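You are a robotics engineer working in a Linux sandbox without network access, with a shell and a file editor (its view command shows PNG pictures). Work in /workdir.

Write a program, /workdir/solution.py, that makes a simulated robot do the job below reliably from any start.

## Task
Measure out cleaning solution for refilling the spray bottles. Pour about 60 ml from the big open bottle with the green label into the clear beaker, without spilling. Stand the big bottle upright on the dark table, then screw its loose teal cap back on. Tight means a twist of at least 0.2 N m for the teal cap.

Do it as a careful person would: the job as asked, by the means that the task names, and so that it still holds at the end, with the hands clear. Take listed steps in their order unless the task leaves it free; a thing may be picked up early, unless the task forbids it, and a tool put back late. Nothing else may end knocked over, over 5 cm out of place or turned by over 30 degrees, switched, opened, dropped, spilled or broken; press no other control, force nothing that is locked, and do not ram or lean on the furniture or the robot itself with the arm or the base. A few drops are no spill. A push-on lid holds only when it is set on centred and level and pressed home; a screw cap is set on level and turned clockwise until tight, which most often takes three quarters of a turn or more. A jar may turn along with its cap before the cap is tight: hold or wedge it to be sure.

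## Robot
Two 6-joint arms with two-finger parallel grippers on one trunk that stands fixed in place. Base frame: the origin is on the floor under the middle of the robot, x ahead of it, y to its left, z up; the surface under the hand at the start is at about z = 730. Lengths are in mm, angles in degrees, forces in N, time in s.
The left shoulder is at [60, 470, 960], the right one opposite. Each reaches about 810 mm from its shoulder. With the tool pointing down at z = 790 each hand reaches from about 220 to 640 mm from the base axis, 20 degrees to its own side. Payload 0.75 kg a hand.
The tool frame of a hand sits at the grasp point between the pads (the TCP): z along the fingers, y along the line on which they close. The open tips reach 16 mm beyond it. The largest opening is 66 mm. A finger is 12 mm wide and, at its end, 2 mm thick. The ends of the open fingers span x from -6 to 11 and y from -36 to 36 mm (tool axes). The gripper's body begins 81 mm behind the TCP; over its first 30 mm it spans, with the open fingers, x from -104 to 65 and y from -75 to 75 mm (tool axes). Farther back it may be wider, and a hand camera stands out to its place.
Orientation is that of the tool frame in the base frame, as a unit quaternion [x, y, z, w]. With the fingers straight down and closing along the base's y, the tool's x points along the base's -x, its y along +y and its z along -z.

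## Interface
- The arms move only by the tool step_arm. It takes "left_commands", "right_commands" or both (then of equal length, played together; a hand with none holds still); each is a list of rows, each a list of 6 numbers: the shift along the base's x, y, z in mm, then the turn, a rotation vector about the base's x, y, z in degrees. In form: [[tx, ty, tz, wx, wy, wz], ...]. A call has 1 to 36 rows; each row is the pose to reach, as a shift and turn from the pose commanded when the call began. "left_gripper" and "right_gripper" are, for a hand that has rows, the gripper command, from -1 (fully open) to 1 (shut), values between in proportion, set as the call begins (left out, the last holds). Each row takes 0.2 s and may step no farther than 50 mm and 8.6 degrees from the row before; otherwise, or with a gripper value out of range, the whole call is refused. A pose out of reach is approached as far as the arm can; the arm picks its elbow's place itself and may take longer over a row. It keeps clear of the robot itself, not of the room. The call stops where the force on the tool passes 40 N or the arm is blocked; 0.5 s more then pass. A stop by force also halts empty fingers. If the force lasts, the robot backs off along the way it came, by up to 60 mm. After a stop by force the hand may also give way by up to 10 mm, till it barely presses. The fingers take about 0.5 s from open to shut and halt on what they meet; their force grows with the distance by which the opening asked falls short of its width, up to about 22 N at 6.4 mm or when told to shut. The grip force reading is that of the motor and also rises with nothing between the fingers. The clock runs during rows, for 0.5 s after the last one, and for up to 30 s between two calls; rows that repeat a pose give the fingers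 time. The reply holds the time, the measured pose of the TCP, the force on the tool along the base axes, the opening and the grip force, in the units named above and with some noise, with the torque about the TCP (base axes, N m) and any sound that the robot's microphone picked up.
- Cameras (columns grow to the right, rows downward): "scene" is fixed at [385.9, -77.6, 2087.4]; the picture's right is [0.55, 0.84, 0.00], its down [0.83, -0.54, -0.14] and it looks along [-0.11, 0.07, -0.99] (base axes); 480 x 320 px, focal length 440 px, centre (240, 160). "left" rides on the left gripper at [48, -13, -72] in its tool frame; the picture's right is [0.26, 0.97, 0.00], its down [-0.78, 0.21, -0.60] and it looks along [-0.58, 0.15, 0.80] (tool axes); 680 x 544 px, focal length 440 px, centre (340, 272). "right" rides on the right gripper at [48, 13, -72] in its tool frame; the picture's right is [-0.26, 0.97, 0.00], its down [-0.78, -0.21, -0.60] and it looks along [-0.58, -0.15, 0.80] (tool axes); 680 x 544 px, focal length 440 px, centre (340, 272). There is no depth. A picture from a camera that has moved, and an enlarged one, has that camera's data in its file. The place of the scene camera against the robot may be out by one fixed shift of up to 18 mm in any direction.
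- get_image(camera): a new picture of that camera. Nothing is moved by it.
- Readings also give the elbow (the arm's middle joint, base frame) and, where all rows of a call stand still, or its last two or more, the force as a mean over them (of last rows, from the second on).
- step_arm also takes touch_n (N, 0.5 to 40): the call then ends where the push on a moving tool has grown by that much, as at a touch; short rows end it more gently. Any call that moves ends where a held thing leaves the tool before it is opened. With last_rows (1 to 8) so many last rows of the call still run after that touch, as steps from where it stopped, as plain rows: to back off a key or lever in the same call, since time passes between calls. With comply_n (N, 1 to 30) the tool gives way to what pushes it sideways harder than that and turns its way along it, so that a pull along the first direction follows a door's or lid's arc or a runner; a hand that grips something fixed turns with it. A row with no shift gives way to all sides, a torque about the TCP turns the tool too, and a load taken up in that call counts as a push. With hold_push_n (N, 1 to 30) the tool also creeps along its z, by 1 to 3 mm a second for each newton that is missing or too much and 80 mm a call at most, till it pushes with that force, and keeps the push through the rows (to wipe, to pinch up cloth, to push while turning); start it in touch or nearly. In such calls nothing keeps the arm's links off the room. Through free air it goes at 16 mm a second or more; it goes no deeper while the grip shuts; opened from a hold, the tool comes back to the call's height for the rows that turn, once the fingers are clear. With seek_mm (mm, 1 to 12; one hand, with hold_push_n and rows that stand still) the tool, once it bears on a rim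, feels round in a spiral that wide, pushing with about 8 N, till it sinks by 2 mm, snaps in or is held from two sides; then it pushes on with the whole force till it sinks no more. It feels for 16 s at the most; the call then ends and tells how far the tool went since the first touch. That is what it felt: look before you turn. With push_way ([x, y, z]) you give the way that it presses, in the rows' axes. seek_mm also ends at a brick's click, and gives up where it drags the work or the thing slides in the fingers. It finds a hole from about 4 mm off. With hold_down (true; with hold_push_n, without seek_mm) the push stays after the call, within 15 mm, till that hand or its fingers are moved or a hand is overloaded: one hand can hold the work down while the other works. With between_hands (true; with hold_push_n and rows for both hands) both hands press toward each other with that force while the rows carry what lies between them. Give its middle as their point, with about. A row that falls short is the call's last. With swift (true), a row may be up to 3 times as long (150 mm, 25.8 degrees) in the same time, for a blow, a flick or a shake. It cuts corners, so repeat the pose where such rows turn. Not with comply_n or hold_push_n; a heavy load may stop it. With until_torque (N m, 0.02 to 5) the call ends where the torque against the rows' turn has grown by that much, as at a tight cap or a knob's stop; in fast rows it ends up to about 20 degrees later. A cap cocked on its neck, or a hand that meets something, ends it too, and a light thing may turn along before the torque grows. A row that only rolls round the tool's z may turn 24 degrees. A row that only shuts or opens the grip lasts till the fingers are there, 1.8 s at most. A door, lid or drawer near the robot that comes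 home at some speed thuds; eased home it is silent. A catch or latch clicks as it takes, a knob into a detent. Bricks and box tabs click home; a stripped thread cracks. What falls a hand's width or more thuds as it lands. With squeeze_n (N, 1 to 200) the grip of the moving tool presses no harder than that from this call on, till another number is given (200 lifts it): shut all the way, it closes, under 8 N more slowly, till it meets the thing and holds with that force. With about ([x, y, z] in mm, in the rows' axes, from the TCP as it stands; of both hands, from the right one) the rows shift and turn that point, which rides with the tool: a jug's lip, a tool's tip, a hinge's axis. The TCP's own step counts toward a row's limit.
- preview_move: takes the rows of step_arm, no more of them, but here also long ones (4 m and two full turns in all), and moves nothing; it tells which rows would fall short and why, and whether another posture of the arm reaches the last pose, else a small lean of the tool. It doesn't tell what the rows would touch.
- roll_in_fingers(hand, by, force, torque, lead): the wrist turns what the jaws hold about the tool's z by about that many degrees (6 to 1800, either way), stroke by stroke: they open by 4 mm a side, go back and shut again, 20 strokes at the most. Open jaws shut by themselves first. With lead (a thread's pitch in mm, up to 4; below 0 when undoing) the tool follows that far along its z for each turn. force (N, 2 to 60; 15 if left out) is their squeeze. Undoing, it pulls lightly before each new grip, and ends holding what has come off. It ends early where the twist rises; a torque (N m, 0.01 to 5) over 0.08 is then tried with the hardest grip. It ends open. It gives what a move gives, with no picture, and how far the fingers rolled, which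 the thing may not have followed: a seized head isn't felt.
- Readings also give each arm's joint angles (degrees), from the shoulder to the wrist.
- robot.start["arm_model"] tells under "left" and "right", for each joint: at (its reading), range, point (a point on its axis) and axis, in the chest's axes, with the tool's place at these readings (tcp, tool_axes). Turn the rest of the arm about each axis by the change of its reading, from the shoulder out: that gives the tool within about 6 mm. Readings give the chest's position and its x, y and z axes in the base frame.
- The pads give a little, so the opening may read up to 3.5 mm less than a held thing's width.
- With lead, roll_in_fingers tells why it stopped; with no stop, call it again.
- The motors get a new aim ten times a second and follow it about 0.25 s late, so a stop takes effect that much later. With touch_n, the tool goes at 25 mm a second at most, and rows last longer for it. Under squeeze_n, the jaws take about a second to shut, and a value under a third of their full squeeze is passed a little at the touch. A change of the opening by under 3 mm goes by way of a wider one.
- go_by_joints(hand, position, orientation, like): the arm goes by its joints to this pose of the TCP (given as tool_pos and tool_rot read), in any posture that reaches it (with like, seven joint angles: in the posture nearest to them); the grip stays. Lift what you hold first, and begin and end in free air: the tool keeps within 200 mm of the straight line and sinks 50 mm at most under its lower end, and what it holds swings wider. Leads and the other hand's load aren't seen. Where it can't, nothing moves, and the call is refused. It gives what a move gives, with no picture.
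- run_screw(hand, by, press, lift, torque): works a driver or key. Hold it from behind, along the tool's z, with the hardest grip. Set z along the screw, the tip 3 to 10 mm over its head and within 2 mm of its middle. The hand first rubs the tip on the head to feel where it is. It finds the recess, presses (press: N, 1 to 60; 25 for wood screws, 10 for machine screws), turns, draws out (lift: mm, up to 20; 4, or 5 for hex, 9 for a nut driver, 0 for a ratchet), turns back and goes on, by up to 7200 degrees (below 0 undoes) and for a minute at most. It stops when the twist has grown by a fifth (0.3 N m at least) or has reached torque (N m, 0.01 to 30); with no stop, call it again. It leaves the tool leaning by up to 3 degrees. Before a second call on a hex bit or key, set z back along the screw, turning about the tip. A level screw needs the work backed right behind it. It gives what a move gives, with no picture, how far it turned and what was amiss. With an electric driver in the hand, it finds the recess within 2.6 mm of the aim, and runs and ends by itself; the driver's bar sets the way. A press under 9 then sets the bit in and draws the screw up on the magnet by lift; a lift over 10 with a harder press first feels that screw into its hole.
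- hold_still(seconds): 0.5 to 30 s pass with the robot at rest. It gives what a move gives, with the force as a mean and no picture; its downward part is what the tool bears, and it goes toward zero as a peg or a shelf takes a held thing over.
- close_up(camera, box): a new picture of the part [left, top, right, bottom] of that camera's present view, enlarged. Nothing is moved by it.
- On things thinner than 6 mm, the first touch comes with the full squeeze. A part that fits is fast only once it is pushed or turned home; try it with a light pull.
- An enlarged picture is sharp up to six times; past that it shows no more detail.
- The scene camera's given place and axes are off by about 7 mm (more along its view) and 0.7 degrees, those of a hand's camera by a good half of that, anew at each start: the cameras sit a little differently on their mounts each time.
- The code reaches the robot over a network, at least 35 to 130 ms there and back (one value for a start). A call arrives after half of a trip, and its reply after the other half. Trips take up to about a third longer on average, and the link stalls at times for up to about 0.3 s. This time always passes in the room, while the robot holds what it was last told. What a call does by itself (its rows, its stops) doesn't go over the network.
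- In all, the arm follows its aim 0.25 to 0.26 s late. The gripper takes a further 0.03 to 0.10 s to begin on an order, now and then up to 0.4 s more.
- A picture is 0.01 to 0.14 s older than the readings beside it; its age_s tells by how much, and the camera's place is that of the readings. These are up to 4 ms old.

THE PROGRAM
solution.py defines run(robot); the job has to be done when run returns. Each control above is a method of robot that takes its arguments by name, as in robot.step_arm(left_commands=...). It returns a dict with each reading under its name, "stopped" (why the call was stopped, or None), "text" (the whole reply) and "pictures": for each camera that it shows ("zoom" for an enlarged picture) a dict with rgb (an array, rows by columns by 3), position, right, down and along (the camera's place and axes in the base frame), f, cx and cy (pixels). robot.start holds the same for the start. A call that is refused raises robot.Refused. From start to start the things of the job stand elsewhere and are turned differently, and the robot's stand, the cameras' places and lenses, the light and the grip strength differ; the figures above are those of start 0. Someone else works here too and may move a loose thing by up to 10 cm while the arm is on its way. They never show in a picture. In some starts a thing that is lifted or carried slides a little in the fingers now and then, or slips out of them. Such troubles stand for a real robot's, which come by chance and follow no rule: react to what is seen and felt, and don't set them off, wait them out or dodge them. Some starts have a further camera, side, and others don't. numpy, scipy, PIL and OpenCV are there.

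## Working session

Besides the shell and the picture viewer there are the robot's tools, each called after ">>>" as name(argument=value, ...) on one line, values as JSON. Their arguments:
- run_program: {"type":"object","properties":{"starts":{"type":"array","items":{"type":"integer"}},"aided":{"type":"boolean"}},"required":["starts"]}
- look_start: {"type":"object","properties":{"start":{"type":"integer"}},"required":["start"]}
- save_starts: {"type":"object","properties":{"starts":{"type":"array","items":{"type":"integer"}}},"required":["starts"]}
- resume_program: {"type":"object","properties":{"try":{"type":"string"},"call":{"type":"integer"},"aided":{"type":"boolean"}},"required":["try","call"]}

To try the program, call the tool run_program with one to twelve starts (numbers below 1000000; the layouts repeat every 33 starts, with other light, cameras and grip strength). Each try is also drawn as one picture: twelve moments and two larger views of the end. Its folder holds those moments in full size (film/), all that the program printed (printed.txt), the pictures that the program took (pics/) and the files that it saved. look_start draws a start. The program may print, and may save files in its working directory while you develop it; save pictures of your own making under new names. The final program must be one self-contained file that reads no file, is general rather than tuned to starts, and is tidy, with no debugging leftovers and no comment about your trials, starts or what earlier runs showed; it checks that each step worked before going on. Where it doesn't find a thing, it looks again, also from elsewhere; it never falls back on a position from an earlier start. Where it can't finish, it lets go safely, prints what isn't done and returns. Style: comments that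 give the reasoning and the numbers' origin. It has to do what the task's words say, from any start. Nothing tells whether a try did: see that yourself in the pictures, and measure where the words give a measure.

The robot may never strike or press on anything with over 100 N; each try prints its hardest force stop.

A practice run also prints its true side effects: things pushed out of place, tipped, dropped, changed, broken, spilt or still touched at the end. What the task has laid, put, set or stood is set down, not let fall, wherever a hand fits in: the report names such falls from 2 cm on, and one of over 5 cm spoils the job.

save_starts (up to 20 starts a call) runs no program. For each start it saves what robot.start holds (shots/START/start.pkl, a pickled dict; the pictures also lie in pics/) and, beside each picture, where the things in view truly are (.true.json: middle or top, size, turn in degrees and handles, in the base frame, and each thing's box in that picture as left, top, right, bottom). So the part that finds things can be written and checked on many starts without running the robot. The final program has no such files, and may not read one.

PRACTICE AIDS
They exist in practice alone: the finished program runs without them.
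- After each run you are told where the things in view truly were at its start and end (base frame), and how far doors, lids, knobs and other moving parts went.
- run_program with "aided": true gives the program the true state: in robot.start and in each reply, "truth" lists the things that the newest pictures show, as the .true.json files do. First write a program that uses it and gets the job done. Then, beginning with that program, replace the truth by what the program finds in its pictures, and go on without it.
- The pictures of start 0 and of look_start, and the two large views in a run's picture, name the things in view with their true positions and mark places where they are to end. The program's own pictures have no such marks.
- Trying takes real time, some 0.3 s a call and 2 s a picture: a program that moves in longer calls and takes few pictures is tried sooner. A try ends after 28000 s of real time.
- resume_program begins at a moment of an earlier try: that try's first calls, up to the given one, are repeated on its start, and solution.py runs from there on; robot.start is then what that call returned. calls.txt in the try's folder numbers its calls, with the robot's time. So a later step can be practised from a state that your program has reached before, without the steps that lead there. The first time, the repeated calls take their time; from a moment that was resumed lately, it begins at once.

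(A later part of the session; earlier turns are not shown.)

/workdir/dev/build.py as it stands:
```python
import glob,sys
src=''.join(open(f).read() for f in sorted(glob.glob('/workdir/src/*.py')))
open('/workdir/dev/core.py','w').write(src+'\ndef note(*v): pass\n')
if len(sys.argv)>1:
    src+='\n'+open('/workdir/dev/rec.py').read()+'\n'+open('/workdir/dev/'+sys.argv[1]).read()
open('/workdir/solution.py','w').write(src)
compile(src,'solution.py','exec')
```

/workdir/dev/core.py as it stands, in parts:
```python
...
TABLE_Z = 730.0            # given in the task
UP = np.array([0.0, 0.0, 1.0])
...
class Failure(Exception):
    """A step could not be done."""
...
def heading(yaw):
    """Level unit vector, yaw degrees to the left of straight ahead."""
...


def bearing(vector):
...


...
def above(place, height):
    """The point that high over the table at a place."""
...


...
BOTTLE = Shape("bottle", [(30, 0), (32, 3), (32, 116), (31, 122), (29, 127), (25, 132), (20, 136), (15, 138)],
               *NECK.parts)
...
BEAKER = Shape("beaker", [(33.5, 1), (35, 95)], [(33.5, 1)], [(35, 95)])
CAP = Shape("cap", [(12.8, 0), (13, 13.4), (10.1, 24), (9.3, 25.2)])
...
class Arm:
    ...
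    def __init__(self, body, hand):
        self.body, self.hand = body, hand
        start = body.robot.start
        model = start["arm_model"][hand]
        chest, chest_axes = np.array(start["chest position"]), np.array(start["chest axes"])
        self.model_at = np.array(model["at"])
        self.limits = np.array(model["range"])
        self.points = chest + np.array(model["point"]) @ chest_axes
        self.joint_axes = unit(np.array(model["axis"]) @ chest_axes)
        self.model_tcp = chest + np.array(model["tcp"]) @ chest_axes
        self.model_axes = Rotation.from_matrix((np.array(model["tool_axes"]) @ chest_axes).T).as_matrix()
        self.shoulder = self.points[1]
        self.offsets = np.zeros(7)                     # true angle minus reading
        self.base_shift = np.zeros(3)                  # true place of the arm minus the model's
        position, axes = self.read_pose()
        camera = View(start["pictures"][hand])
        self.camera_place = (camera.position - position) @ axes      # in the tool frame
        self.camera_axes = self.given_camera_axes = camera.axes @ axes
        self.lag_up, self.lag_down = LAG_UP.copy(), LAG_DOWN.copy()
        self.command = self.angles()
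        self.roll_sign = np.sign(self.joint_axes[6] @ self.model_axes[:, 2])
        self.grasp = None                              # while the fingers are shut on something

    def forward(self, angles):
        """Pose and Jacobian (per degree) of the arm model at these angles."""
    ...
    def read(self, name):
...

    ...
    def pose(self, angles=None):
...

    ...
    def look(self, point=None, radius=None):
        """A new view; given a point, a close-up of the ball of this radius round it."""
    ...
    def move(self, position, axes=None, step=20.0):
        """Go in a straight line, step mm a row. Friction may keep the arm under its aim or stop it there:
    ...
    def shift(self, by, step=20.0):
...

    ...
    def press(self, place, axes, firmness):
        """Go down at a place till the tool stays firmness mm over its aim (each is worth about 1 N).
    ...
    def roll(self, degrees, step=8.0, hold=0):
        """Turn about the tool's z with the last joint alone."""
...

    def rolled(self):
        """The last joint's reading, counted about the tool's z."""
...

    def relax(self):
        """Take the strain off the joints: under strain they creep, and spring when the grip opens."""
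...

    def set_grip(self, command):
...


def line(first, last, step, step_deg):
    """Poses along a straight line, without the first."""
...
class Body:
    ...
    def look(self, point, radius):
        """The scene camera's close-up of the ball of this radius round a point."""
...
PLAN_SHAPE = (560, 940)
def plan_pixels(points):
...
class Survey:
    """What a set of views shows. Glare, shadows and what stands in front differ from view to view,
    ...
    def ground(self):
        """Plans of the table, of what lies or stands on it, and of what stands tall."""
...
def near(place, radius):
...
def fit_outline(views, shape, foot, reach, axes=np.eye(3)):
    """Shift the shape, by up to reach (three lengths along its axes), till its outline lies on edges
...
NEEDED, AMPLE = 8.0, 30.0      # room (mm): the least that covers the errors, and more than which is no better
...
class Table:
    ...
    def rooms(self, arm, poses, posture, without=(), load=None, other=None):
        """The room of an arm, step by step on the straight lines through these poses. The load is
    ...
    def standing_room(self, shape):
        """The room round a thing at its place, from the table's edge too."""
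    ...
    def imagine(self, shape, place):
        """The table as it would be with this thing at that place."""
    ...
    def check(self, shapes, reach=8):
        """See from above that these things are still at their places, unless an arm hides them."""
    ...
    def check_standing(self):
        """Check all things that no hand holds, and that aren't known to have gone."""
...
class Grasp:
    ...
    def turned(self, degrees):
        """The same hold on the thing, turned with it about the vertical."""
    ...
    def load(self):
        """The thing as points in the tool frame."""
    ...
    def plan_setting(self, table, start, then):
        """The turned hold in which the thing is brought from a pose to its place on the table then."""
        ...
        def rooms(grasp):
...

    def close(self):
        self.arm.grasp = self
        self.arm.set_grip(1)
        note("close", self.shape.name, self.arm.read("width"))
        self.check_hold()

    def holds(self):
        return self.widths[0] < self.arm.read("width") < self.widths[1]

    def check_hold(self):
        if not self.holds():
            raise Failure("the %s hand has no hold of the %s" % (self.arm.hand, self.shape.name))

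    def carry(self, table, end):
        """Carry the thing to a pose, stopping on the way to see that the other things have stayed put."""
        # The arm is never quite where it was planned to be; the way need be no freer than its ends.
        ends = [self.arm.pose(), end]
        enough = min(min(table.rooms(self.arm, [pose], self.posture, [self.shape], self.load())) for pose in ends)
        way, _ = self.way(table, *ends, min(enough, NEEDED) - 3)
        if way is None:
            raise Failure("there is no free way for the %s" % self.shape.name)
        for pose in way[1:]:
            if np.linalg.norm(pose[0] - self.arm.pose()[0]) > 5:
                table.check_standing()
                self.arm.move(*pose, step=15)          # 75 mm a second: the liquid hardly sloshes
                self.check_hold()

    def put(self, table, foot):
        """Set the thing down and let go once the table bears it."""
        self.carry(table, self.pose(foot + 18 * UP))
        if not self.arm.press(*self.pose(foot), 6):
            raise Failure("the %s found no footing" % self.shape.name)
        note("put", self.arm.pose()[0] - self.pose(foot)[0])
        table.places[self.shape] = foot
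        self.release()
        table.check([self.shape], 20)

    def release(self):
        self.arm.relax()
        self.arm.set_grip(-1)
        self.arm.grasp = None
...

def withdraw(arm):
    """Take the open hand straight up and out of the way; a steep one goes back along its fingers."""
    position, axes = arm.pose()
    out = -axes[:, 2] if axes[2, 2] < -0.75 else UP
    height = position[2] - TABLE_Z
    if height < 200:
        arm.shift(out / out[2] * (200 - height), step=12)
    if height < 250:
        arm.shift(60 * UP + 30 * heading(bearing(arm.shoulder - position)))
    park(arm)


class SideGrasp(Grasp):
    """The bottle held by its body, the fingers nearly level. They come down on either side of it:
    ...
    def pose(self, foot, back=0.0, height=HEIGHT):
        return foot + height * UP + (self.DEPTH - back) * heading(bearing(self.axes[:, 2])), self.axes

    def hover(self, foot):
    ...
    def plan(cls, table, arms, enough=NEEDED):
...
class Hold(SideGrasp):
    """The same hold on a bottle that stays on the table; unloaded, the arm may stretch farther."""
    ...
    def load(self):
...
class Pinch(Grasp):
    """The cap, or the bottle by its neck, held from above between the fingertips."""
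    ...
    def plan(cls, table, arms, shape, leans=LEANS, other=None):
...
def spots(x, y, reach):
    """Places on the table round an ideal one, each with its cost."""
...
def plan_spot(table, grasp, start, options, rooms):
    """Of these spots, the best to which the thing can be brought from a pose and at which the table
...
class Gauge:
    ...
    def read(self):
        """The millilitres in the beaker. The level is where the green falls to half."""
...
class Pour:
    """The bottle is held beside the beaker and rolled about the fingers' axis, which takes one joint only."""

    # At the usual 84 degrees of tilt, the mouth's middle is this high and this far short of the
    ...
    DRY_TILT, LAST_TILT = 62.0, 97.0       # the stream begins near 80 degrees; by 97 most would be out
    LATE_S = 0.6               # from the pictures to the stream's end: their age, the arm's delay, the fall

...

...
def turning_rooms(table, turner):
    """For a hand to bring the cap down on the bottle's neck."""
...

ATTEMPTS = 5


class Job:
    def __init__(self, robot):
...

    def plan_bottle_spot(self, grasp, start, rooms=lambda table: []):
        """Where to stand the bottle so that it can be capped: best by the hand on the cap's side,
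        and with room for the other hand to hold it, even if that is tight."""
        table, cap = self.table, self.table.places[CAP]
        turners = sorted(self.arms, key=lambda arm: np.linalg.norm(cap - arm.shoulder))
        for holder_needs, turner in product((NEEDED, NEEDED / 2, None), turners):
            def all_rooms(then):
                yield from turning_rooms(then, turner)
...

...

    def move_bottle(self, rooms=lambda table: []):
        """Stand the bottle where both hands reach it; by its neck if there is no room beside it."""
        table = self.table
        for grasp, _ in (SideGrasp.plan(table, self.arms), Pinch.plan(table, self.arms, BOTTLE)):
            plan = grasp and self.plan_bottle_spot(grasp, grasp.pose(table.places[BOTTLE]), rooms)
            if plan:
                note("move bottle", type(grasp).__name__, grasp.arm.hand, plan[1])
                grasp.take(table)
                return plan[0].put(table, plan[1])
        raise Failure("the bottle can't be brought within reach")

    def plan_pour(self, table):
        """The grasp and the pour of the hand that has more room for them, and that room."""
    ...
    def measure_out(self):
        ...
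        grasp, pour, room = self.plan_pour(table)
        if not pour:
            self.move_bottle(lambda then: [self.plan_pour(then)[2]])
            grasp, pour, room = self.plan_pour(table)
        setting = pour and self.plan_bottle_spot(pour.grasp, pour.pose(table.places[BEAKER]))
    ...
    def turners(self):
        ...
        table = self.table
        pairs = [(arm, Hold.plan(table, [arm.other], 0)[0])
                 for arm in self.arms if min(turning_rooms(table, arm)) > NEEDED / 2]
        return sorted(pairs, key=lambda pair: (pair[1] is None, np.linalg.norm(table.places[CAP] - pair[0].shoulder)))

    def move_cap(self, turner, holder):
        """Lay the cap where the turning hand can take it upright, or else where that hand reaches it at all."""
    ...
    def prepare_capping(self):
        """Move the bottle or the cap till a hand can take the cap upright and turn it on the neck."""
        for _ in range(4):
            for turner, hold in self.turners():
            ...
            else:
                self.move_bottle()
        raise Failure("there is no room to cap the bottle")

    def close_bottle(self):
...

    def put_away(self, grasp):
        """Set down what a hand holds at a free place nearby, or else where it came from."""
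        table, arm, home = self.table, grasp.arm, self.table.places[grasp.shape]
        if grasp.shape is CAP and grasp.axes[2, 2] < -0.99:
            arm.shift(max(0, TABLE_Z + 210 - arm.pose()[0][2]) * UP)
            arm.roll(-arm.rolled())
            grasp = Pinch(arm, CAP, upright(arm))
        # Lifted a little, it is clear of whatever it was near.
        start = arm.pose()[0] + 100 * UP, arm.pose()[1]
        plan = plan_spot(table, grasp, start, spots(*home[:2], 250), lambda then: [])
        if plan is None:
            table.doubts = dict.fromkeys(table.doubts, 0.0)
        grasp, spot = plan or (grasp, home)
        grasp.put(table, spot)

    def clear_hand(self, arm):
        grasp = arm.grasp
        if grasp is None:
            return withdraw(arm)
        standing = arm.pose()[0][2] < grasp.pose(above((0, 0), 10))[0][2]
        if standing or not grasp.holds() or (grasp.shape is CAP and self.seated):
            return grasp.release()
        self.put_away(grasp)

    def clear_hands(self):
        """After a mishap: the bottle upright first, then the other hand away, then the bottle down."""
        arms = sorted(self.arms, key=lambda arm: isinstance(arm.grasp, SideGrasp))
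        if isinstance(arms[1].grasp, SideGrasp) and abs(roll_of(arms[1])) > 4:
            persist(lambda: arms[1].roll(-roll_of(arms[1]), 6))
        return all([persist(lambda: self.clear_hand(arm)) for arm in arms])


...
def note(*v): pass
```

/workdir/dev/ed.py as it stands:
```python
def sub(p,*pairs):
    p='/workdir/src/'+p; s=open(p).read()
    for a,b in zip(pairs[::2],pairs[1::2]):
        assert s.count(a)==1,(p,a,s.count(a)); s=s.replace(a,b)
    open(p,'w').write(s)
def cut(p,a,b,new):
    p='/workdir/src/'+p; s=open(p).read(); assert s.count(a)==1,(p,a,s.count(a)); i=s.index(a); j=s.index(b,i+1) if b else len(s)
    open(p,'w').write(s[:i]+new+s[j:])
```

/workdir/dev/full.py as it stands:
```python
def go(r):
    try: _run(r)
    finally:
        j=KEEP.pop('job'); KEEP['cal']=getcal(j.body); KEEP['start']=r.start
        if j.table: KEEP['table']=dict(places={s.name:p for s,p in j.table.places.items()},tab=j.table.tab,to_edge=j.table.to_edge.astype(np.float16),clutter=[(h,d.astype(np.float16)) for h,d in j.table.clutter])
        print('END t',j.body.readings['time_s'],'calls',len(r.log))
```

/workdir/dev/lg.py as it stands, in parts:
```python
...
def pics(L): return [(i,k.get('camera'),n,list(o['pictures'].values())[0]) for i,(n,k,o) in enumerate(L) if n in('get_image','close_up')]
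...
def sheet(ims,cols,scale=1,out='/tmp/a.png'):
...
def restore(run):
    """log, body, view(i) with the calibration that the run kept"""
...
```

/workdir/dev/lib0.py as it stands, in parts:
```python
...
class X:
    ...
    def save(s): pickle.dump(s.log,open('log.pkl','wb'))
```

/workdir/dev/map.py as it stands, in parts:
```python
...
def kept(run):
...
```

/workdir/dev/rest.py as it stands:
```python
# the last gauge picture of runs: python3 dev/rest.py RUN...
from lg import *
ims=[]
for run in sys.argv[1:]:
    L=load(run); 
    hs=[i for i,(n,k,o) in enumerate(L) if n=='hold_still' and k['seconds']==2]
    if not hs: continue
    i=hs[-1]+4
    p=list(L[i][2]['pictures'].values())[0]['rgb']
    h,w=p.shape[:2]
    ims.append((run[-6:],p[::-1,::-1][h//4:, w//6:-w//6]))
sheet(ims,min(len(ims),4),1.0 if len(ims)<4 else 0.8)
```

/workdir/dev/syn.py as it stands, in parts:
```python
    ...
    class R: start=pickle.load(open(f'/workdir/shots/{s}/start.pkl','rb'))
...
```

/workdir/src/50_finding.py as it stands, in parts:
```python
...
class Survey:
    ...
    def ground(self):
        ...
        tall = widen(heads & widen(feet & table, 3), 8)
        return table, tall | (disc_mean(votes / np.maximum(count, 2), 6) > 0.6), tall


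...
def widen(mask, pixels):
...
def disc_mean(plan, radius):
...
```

View /tmp/a.png

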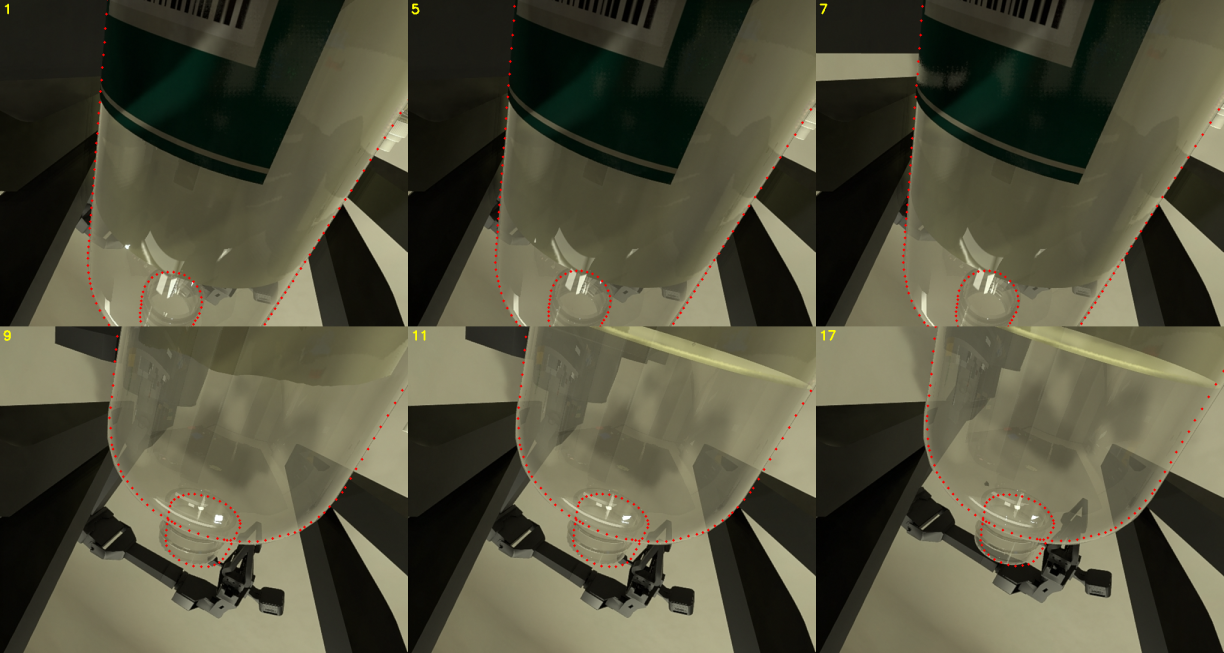

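```bash
cd /workdir; timeout 500 python3 dev/map.py 034_start175 rl; grep -E "^(turn|slid|pressed|cap)" runs/034_start175/notes.txt | awk 'NR<3 || NR%3==0' | cut -c1-70 | tr '\n' ';' | cut -c1-2600
```

```text
{'bottle': array([254.63, -49.35]), 'cap': array([ 356.98, -200.56]), 'beaker': array([337.57,  32.33])}
turner r
      160  140  120  100   80   60   40   20    0  -20  -40  -60  -80 -100 -120 -140 -160 -180 -200
 445    .    .    .    .    .    .    .    .    .    .    x    x    x    x    x    x    -    -    -
 425    .    .    .    .    .    .    .    .    .    .    x    x    x    x    x    3    0    -    -
 405    .    .    .    .    .    x    x    x    x    x    x    x    x    x    x    0    4    x    x
 385    .    .    .    .    x    x    x    x    x    x    x    x    x    x    0    0    x    x    x
 365    .    .    .    x    x    x    x    x    x    x    x    x    x    -    -    0    x    x    x
 345    .    .    .    x    x    x    x    x    x    x    x    x    x    x    -    0    x    x    x
 325    .    .    .    x    x    x    x    x    x    x    x    x    x    x    -    0    x    x    x
 305    .    .    .    x    x    x    x    x    x    x    x    x    x    x    -    1    0    0    x
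 285    .    .    .    .    x    x    x    x    x    x    x    x    x    x    0    2    3    3    9
 265    .    .    .    .    .    .    x    x    -    -    x    -    -    -    2    3    4    5    6
 245    x    x    x    x    x    x    x    x    x    x    x    x    x    x    x    x    x    x    x
turner l
      160  140  120  100   80   60   40   20    0  -20  -40  -60  -80 -100 -120 -140 -160 -180 -200
 445    -    -    -    .    .    .    .    .    .    .    x    x    x    x    x    x    .    .    .
 425    -    -    -    -    .    .    .    .    .    .    x    x    x    x    x    .    .    .    .
 405    -    -    -    -    -    x    x    x    x    x    x    x    x    x    x    .    .    x    x
 385    -    -    -    -    x    x    x    x    x    x    x    x    x    x    .    .    x    x    x
 365    -    -    -    x    x    x    x    x    x    x    x    x    x    .    .    .    x    x    x
 345    -    -    -    x    x    x    x    x    x    x    x    x    x    x    .    .    x    x    x
 325    -    -    -    x    x    x    x    x    x    x    x    x    x    x    .    .    x    x    x
 305    -    -    -    x    x    x    x    x    x    x    x    x    x    x    .    .    .    .    x
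 285    -    -    -    -    x    x    x    x    x    x    x    x    x    x    .    .    .    .    .
 265    -    -    -    -    -    -    x    x    0    0    x    .    .    .    .    .    .    .    .
 245    x    x    x    x    x    x    x    x    x    x    x    x    x    x    x    x    x    x    x
cap right -90.0 FREE;pressed [ 1.38  1.21 -9.48];turn 15.0 0.09 [0.02 1.12 0.23] 24.7 2;turn 60.0 0.02 [-0.38  2.3  -0.15] 24.7 2;turn 105.0 0.03 [-0.46  3.28 -0.6 ] 24.7 2;turn 150.0 0.06 [ 0.32  2.77 -0.69] 24.7 2;turn 195.0 0.02 [ 2.88  0.71 -1.37] 24.7 2;turn 240.0 0.04 [ 3.37 -0.22 -1.86] 24.7 2;turn 275.0 0.09 [ 3.76 -0.72 -2.16] 24.7 2;turn 310.0 0.07 [ 2.78 -0.69 -2.35] 24.7 2;turn 340.0 -0.0 [ 2.39 -0.37 -2.19] 24.4 2;turn 385.0 0.04 [ 1.51  0.27 -2.78] 24.4 2;turn 430.0 0.08 [ 1.41  0.1  -3.08] 24.4 2;turn 475.0 0.19 [ 1.32  0.44 -3.48] 24.4 2;turn 490.0 0.16 [ 0.61  0.9  -3.67] 24.4 2;turn 505.0 0.17 [ 0.05  3.71 -3.91] 24.4 8;turn 520.0 0.25 [ 1.44  3.18 -3.82] 24.4 8;turn 540.0 0.04 [ 2.66  2.95 -2.52] 24.4 14;turn 585.0 0.1 [ 4.04  2.43 -2.12] 24.4 14;turn 620.0 0.32 [ 1.25  0.85 -3.2 ] 24.4 14;turn 635.0 0.24 [-0.94  0.97 -3.29] 24.5 14;turn 650.0 0.19 [ 0.77  2.96 -3.73] 24.5 20;turn 665.0 0.25 [ 2.76  1.84 -3.92] 24.5 20;turn 680.0 0.09 [ 0.9   1.02 -6.29] 24.4 26;slid -3.28;turn 735.0 0.11 [ 0.44  3.68 -7.57] 23.4 26;turn 750.0 0.08 [ 3.24  3.36 -8.  ] 23.4 26;turn 775.0 -0.06 [ 1.11  0.91 -7.99] 23.9 26;turn 820.0 -0.02 [ 0.53 -0.33 -7.8 ] 23.9 26;turn 865.0 0.15 [-1.35  4.14 -9.12] 23.8 26;turn 885.0 -0.02 [-1.21  8.3  -2.66] 24.0 26;turn 930.0 0.05 [ 2.62  7.83 -2.24] 24.0 26;turn 975.0 0.14 [ 8.25 -3.2  -3.33] 24.0 26;turn 1000.0 0.21 [ 5.17 -3.6  -3.81] 23.9 26;turn 1015.0 0.15 [-2.98  2.12 -3.94] 23.9 26;turn 1030.0 0.22 [-1.87  2.31 -4.07] 23.9 26;turn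 1055.0 0.3 [ 1.69  0.81 -4.64] 24.0 26;slid 3.84;turn 1090.0 0.11 [ 0.16  4.09 -0.72] 24.1 26;turn 1115.0 0.24 [ 4.45  1.96 -0.97] 24.1 26;turn 1130.0 0.08 [-0.91  2.55 -0.99] 24.1 26;turn 1155.0 0.23 [-1.17  3.49 -1.42] 24.1 26;turn 1170.0 0.17 [ 0.01  2.83 -1.48] 24.1 26;turn 1205.0 0.07 [ 3.7   1.67 -2.  ] 23.8 26;turn 1230.0 0.12 [-1.98  2.24 -2.14] 23.8 26;slid 5.34;turn 1295.0 0.08 [-0.04  2.49  0.13] 24.1 26;turn 1330.0 0.06 [-0.42  2.31 -0.5 ] 24.1 26;turn 1365.0 0.21 [-1.67  2.28 -1.6 ] 24.0 26;turn 1380.0 0.22 [-1.58  1.89 -1.61] 24.1 26;turn 1395.0 0.18 [-0.51  1.61 -1.44] 24.1 26;turn 1420.0 0.07 [ 1.9   1.7  -2.06] 24.0 26;turn 1450.0 0.11 [2.63 9.13 2.58] 23.9 26;
```

```bash
cd /workdir && cat > /tmp/t.py <<'E'
import sys; sys.path.insert(0,'/workdir/dev'); sys.argv=['x','10','r']
from map import *
from PIL import Image
T=kept('034_start175'); T.places[BOTTLE]=above((300,-118),0); arms=list(T.body.arms.values()); R=T.body.arms['right']
im=np.zeros(PLAN_SHAPE+(3,),np.uint8); im[T.to_edge>0]=60; im[T.clutter[1][1]==0]=(0,0,255); im[T.clutter[0][1]==0]=(255,0,0)
for s,p in T.places.items(): cv2.circle(im,tuple(int(x) for x in plan_pixels(p)),int(s.radius/1.5),(0,255,0),1)
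Image.fromarray(im[::-1,::-1]).save('/tmp/a.png')
pour,_=Pour.plan(T,R,SideGrasp.plan(T,[R])[0].pose(T.places[BOTTLE]))
for s in [(280,-195),(255,-195),(280,-220),(255,-220),(255,-170),(255,-145),(280,-170),(255,-120)]:
    t=T.imagine(BOTTLE,above(s,0))
    print(s,round(t.standing_room(BOTTLE)),round(min(turning_rooms(t,R))),round(Hold.plan(t,[R.other],-5)[1],1),Pinch.plan(t,arms,CAP)[1],pour.grasp.plan_setting(T,pour.pose(T.places[BEAKER]),t)[1])
E
python3 /tmp/t.py
```

```text
(280, -195) 32 55 9.6 -inf 14.656111504372348
(255, -195) 20 55 0.7 20.2689208984375 -inf
(280, -220) 36 55 6.4 -inf 14.656111504372348
(255, -220) 20 55 1.4 14.785107773693923 -inf
(255, -170) 20 54 -1.2 19.48046875 11.869636474977199
(255, -145) 20 49 -0.9 29.363355771454017 14.656111504372348
(280, -170) 38 51 4.0 8.170355521916463 14.656111504372348
(255, -120) 20 44 -2.9 30.0 10.968740124374364
```

View /tmp/a.png

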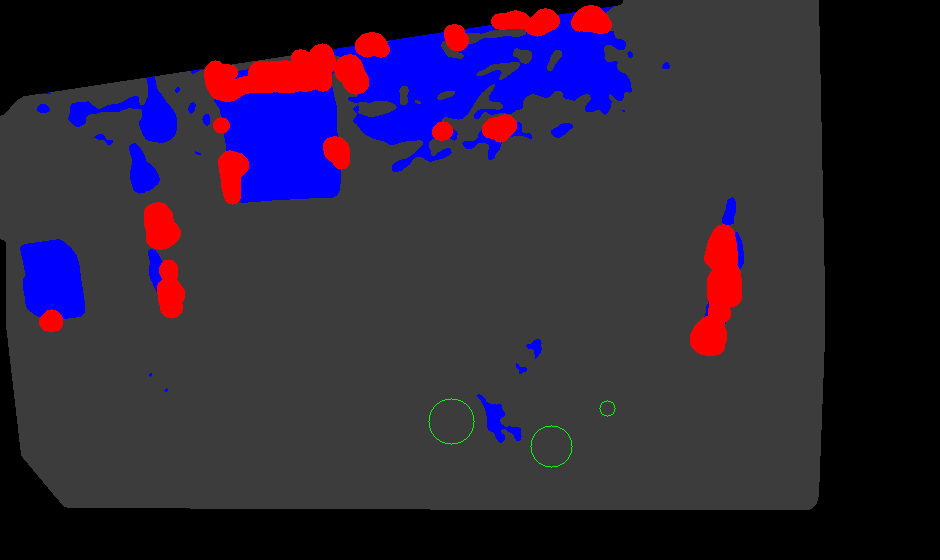

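```bash
cd /workdir && for s in 168 170 171 175 179; do echo "== $s"; grep -E "^(flow|pour [0-9]|rest)" runs/034_start$s/notes.txt | tail -9 | tr '\n' ';'; echo; done; python3 dev/pud.py 034; cp /tmp/a.png /tmp/b.png; python3 dev/rest.py 034_start168 034_start170 034_start171 034_start175 034_start179
```

```text
== 168
pour 132 159.3 81.69 0.0 1.5;pour 134 160.2 83.06 0.0 1.5;pour 138 161.2 84.6 25.05 0.0;flow 7.83 33.66 2.76;pour 142 162.3 84.71 33.66 0.8;flow 7.99 43.36 1.48;pour 146 163.5 85.5 43.41 0.8;flow 7.6 51.12 0.57;rest 61.55;
== 170
pour 146 160.4 84.89 37.29 0.0;flow 8.24 44.24 1.31;pour 150 161.5 84.89 43.19 0.0;flow 6.2 48.73 1.22;pour 154 162.7 84.89 46.59 0.8;flow 4.11 51.7 1.42;pour 158 163.8 85.91 51.8 0.8;flow 4.6 57.8 -0.12;rest 63.59;
== 171
pour 176 200.4 83.44 26.64 0.8;flow 6.52 34.53 3.31;pour 180 201.6 84.09 34.57 0.8;flow 5.66 40.54 2.84;pour 184 202.9 85.07 39.56 0.8;flow 5.93 48.55 1.33;pour 188 204.1 85.78 49.53 0.8;flow 6.32 56.77 -0.09;rest 65.63;
== 175
pour 140 176.1 83.95 25.28 0.0;flow 8.02 35.71 2.43;pour 144 177.4 84.16 35.71 0.0;flow 7.15 44.24 1.6;pour 148 178.7 84.14 43.87 0.8;flow 5.6 48.83 1.4;pour 152 180.0 84.84 46.81 0.8;flow 4.73 54.61 0.54;rest 62.23;
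== 179
pour 184 237.6 83.3 28.22 0.8;flow 6.58 34.17 3.32;pour 188 238.6 83.99 33.21 0.8;flow 5.03 38.36 3.7;pour 192 239.7 84.8 37.97 0.8;flow 5.29 44.3 2.37;pour 196 240.7 85.72 45.0 0.8;flow 6.05 51.78 0.76;rest 63.59;
```

View /tmp/b.png

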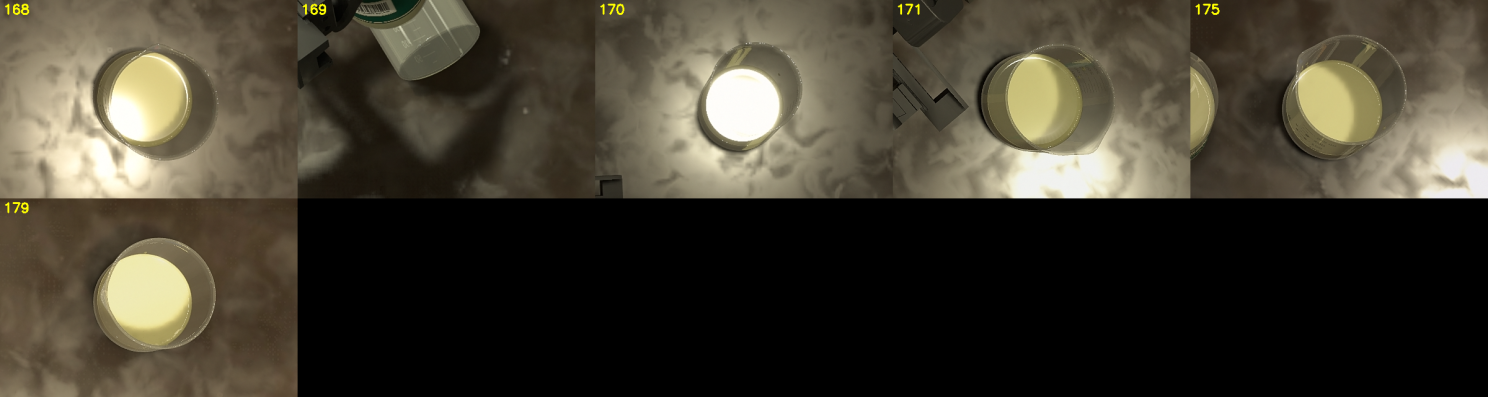

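View /tmp/a.png

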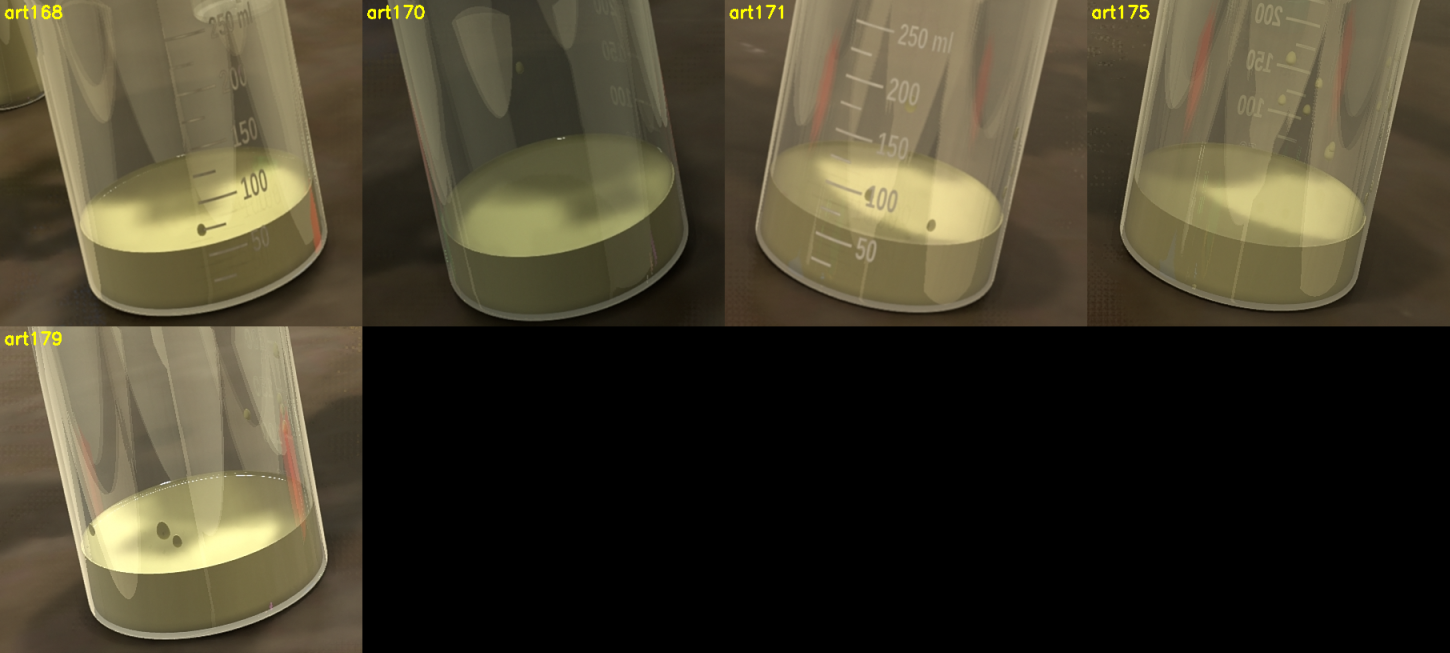

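```bash
cd /workdir && python3 - <<'E'
import sys; sys.path.insert(0,'dev')
from ed import *
sub('80_pour.py','''    LATE_S = 0.6               # from the pictures to the stream's end: their age, the arm's delay, the fall''',
'''    LATE_S = 1.1               # from the pictures to the stream's end (measured): their age, the arm's delay, the fall''')
sub('20_arm.py','''        self.grasp = None                              # while the fingers are shut on something
''','''        self.grasp = None                              # while the fingers are shut on something
        self.slid = 0.0                                # how far that has slid down in them
''')
cut('70_grasps.py','    def close(self):','def withdraw(arm):','''    def close(self):
        self.arm.grasp = self
        width = self.arm.set_grip(1)
        note("close", self.shape.name, width)
        if not self.widths[0] < width < self.widths[1]:
            raise Failure("the %s hand got no proper hold of the %s" % (self.arm.hand, self.shape.name))

    def holds(self):
        return self.arm.read("width") > 15             # the narrowest hold, on the bottle's neck, reads 20

    def check_hold(self):
        if not self.holds():
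            raise Failure("the %s has slipped out of the %s hand" % (self.shape.name, self.arm.hand))

    def check_load(self):
        self.check_hold()

    def carry(self, table, end):
        """Carry the thing to a pose, stopping on the way to see that it sits in the fingers as it did,
        and that the other things have stayed put."""
        self.check_load()
        # The arm is never quite where it was planned to be; the way need be no freer than its ends.
        ends = [self.arm.pose(), end]
        enough = min(min(table.rooms(self.arm, [pose], self.posture, [self.shape], self.load())) for pose in ends)
        way, _ = self.way(table, *ends, min(enough, NEEDED) - 3)
        if way is None:
            raise Failure("there is no free way for the %s" % self.shape.name)
        for pose in way[1:]:
            now = self.arm.pose()
            if np.linalg.norm(pose[0] - now[0]) > 5:
                table.check_standing()
                # Lifts are checked more often: a thing that has slipped shouldn't be taken high.
                for stage in line(now, pose, 40 if pose[0][2] > now[0][2] + 10 else 120, 90):
                    self.arm.move(*stage, step=15)     # 75 mm a second: the liquid hardly sloshes
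                    self.check_load()

    def put(self, table, foot):
        self.carry(table, self.pose(foot + 18 * UP))
        self.lower(table, foot)

    def lower(self, table, foot):
        """Set the thing down from just above its place, and let go once the table bears it."""
        if not self.arm.press(*self.pose(foot - self.arm.slid * UP), 6):
            raise Failure("the %s found no footing" % self.shape.name)
        note("put", self.arm.pose()[0] - self.pose(foot)[0])
        table.places[self.shape] = foot
        self.release()
        table.check([self.shape], 20)

    def release(self):
        self.arm.relax()
        self.arm.set_grip(-1)
        self.arm.grasp, self.arm.slid = None, 0.0
        withdraw(self.arm)


''')
sub('70_grasps.py','''        return foot + height * UP + (self.DEPTH - back) * heading(bearing(self.axes[:, 2])), self.axes
''','''        return foot + (height + self.arm.slid) * UP + (self.DEPTH - back) * heading(bearing(self.axes[:, 2])), self.axes

    def check_load(self):
        """The opening doesn't tell how high the fingers are on the bottle, but their camera sees its
        shoulder and its neck. At 70 mm of slide, the fingers are at the neck."""
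        self.check_hold()
        view, (position, axes) = self.arm.look(), self.arm.pose()
        frame = axes @ self.axes.T
        foot = position - frame @ self.pose(np.zeros(3))[0]
        changes = np.arange(0, 71, 10) - 10 * round(self.arm.slid / 10)
        fits = [fit_outline([view], BOTTLE, foot - change * frame[:, 2], (7, 7, 6), frame) for change in changes]
        # Where it was before is the likeliest.
        found, _ = fits[np.argmax([support + 0.05 * (change == 0) for change, (_, support) in zip(changes, fits)])]
        note("slide", len(self.arm.body.robot.log) - 1, (foot - found) @ frame, np.array([fit[1] for fit in fits]))
        change = (foot - found) @ frame[:, 2]
        self.arm.slid += change
        if change > 12:
            raise Failure("the bottle has slid by %.0f mm in the fingers" % change)
''')
cut('90_job.py','    def put_away(self, grasp):','    def clear_hands(self):','''    def put_away(self, grasp):
        """Set down what a hand holds: straight below, or at a free place nearby, or else where it came from."""
        table, arm, shape = self.table, grasp.arm, grasp.shape
        if shape is CAP and grasp.axes[2, 2] < -0.99:
            arm.shift(max(0, TABLE_Z + 210 - arm.pose()[0][2]) * UP)
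            arm.roll(-arm.rolled())
        position, axes = arm.pose()
        grasp = grasp.turned(bearing(axes[:, 1]) - bearing(grasp.axes[:, 1]))
        below = above(position - grasp.pose(np.zeros(3))[0], 0)
        if min(table.imagine(shape, below).standing_room(shape),
               *table.rooms(arm, [(position, axes), grasp.pose(below)], grasp.posture, [shape])) > 0:
            arm.move(*min(grasp.pose(below + 18 * UP), (position, axes), key=lambda pose: pose[0][2]), step=10)
            return grasp.lower(table, below)
        # Lifted a little, it is clear of whatever it was near.
        plan = plan_spot(table, grasp, (position + 100 * UP, axes), spots(*table.places[shape][:2], 250), lambda then: [])
        if plan is None:
            table.doubts = dict.fromkeys(table.doubts, 0.0)
        grasp, spot = plan or (grasp, table.places[shape])
        grasp.put(table, spot)

    def clear_hand(self, arm):
        grasp = arm.grasp
        if grasp is None:
            return withdraw(arm)
        standing = arm.pose()[0][2] < grasp.pose(above((0, 0), 8))[0][2]
        if standing or not grasp.holds() or (grasp.shape is CAP and self.seated):
            return grasp.release()
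        self.put_away(grasp)

''')
sub('90_job.py','''    def plan_bottle_spot(self, grasp, start, rooms=lambda table: []):
        """Where to stand the bottle so that it can be capped: best by the hand on the cap's side,
        and with room for the other hand to hold it, even if that is tight."""
        table, cap = self.table, self.table.places[CAP]
        turners = sorted(self.arms, key=lambda arm: np.linalg.norm(cap - arm.shoulder))
        for holder_needs, turner in product((NEEDED, NEEDED / 2, None), turners):
''','''    def arms_by_cap(self):
        return sorted(self.arms, key=lambda arm: np.linalg.norm(self.table.places[CAP] - arm.shoulder))

    def plan_bottle_spot(self, grasp, start, rooms=lambda table: [], needs=HOLDER_NEEDS):
        """Where to stand the bottle so that it can be capped, best by the hand on the cap's side."""
        table, cap = self.table, self.table.places[CAP]
        for holder_needs, turner in product(needs, self.arms_by_cap()):
''',
'''ATTEMPTS = 5
''','''ATTEMPTS = 5
# The room asked for the hand that holds the bottle while the other caps it: in full, tight, or no such hand.
HOLDER_NEEDS = (NEEDED, NEEDED / 2, None)
''',
'''    def move_bottle(self, rooms=lambda table: []):
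        """Stand the bottle where both hands reach it; by its neck if there is no room beside it."""''',
'''    def move_bottle(self, rooms=lambda table: [], needs=HOLDER_NEEDS):
        """Stand the bottle where both hands reach it, by its neck if there is no room beside it; False if
        there is no such place."""''',
'''grasp.pose(table.places[BOTTLE]), rooms)
''','''grasp.pose(table.places[BOTTLE]), rooms, needs)
''',
'''                return plan[0].put(table, plan[1])
        raise Failure("the bottle can't be brought within reach")
''','''                plan[0].put(table, plan[1])
                return True
        return False
''',
'''        if not pour:
            self.move_bottle(lambda then: [self.plan_pour(then)[2]])
''','''        if not pour and self.move_bottle(lambda then: [self.plan_pour(then)[2]]):
''',
'''        pairs = [(arm, Hold.plan(table, [arm.other], 0)[0])
                 for arm in self.arms if min(turning_rooms(table, arm)) > NEEDED / 2]
        return sorted(pairs, key=lambda pair: (pair[1] is None, np.linalg.norm(table.places[CAP] - pair[0].shoulder)))
''','''        pairs = [(arm, Hold.plan(table, [arm.other], 0)[0])
                 for arm in self.arms_by_cap() if min(turning_rooms(table, arm)) > NEEDED / 2]
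        return sorted(pairs, key=lambda pair: pair[1] is None)
''',
'''        """Move the bottle or the cap till a hand can take the cap upright and turn it on the neck."""
''','''        """Move the bottle or the cap till a hand can take the cap upright and turn it on the neck. Unheld,
        the bottle may turn along, so a place where it can be held is sought, if need be where the cap lies."""
        if not any(hold for _, hold in self.turners()) and not self.move_bottle(needs=HOLDER_NEEDS[:2]):
            if self.move_cap(self.arms_by_cap()[0], None):
                self.move_bottle(needs=HOLDER_NEEDS[:2])
''',
'''            else:
                self.move_bottle()
''','''            else:
                if not self.move_bottle():
                    break
''')
E
python3 dev/build.py full.py; cat > dev/clut.py <<'E'
# clutter plans of logged surveys: python3 dev/clut.py RUN...
import sys; sys.path.insert(0,'/workdir/dev')
from lg import *
import core; from core import *
def survey(run):
    L,b,view=restore(run); I=[i for i,c,n,p in pics(L)]
    V=[view(i) for i in I[:9]]
    for i in I[9:]:
        if L[i][1]['camera']=='scene': break
        V.append(view(i))
    return Survey(V),b
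if __name__=='__main__':
    ims=[]
    for run in sys.argv[1:]:
        S,b=survey(run); top,occ,tall=S.ground()
        im=np.zeros(PLAN_SHAPE+(3,),np.uint8); im[top]=60; im[occ&top]=(0,80,255); im[tall]=(255,0,0)
        ims.append((run[-3:],im[::-1,::-1]))
    sheet(ims,4,0.4)
E
python3 dev/clut.py 034_start{168,169,170,171,175,179} 031_start{135,138,142,143,146,147}
```

```text
(no output)
```

View /tmp/a.png

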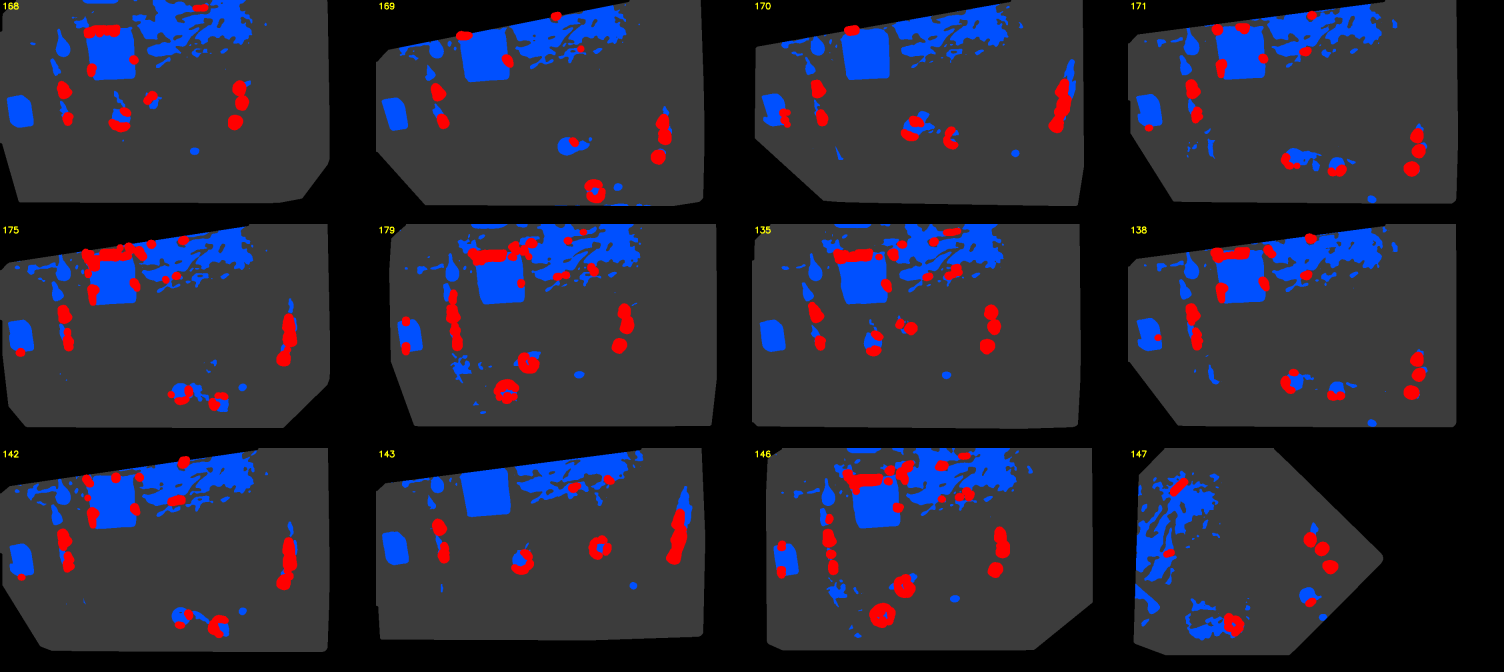

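```bash
cd /workdir && python3 - <<'E'
import sys; sys.path.insert(0,'dev')
from ed import *
sub('50_finding.py','''        return table, tall | (disc_mean(votes / np.maximum(count, 2), 6) > 0.6), tall''',
'''        # Flat things show in nearly all views; glare, and what stands in front, in up to two thirds.
        return table, tall | widen(disc_mean(votes / np.maximum(count, 2), 8) > 0.78, 2), tall''')
E
python3 dev/build.py full.py; python3 dev/clut.py 034_start{168,169,170,171,175,179} 031_start{135,138,142,143,146,147}
```

```text
(no output)
```

View /tmp/a.png

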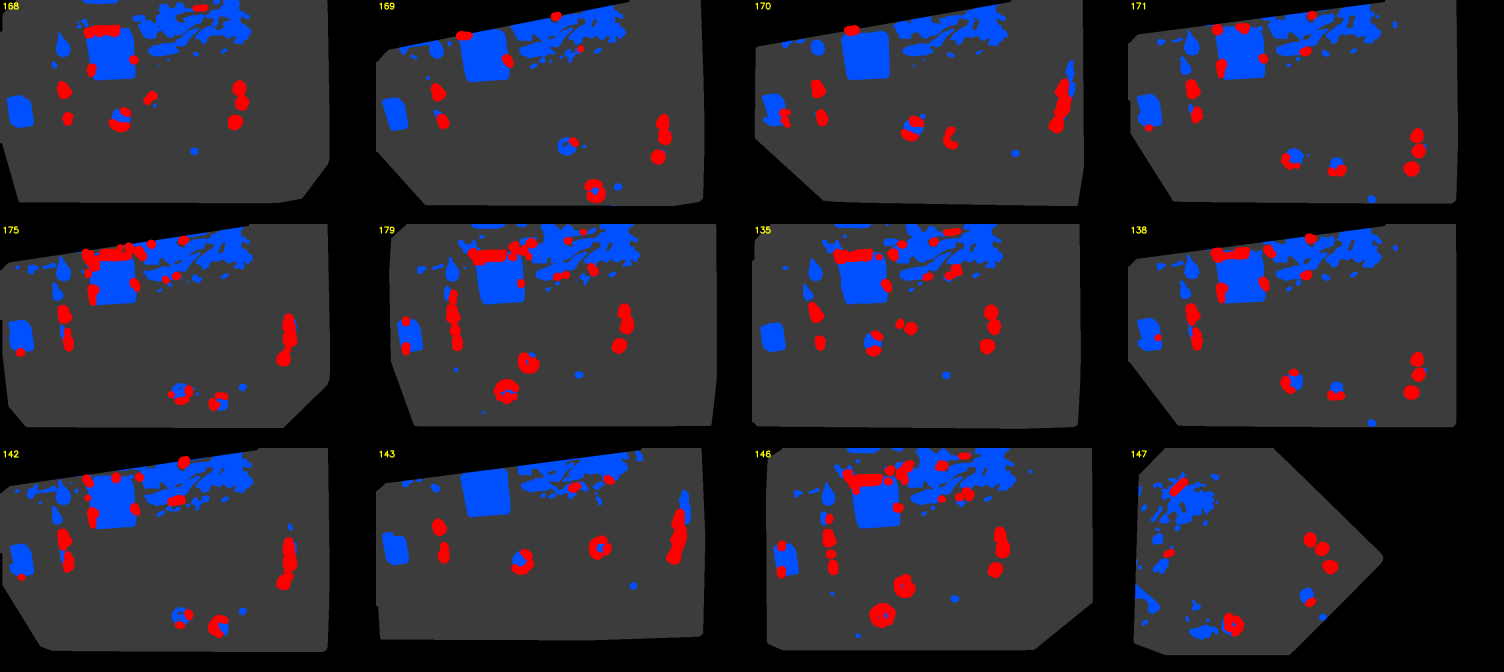

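```bash
cd /workdir; timeout 300 python3 dev/syn.py [10,6,3]
```

```text
10 take bot Sr131; POUR r room 17 s-1 off -10 q[110, 3, -53]; put 280,-195 e136; take cap Pr116; put 350,-295 e130; take bot Hl68; take cap Pr123 25s
6 take bot Sr125; POUR r room 15 s-1 off 0 q[87, -15, -40]; put 355,-95 e129; take cap Pr115; put 300,-220 e101; take bot Hl91; take cap Pr121 38s
3 take bot Sl86; POUR l room 15 s-1 off -60 q[116, -83, -78]; put 280,-145 e80; take cap Pr72; put 350,-270 e129; take bot Hl80; take cap Pr120 82s
```

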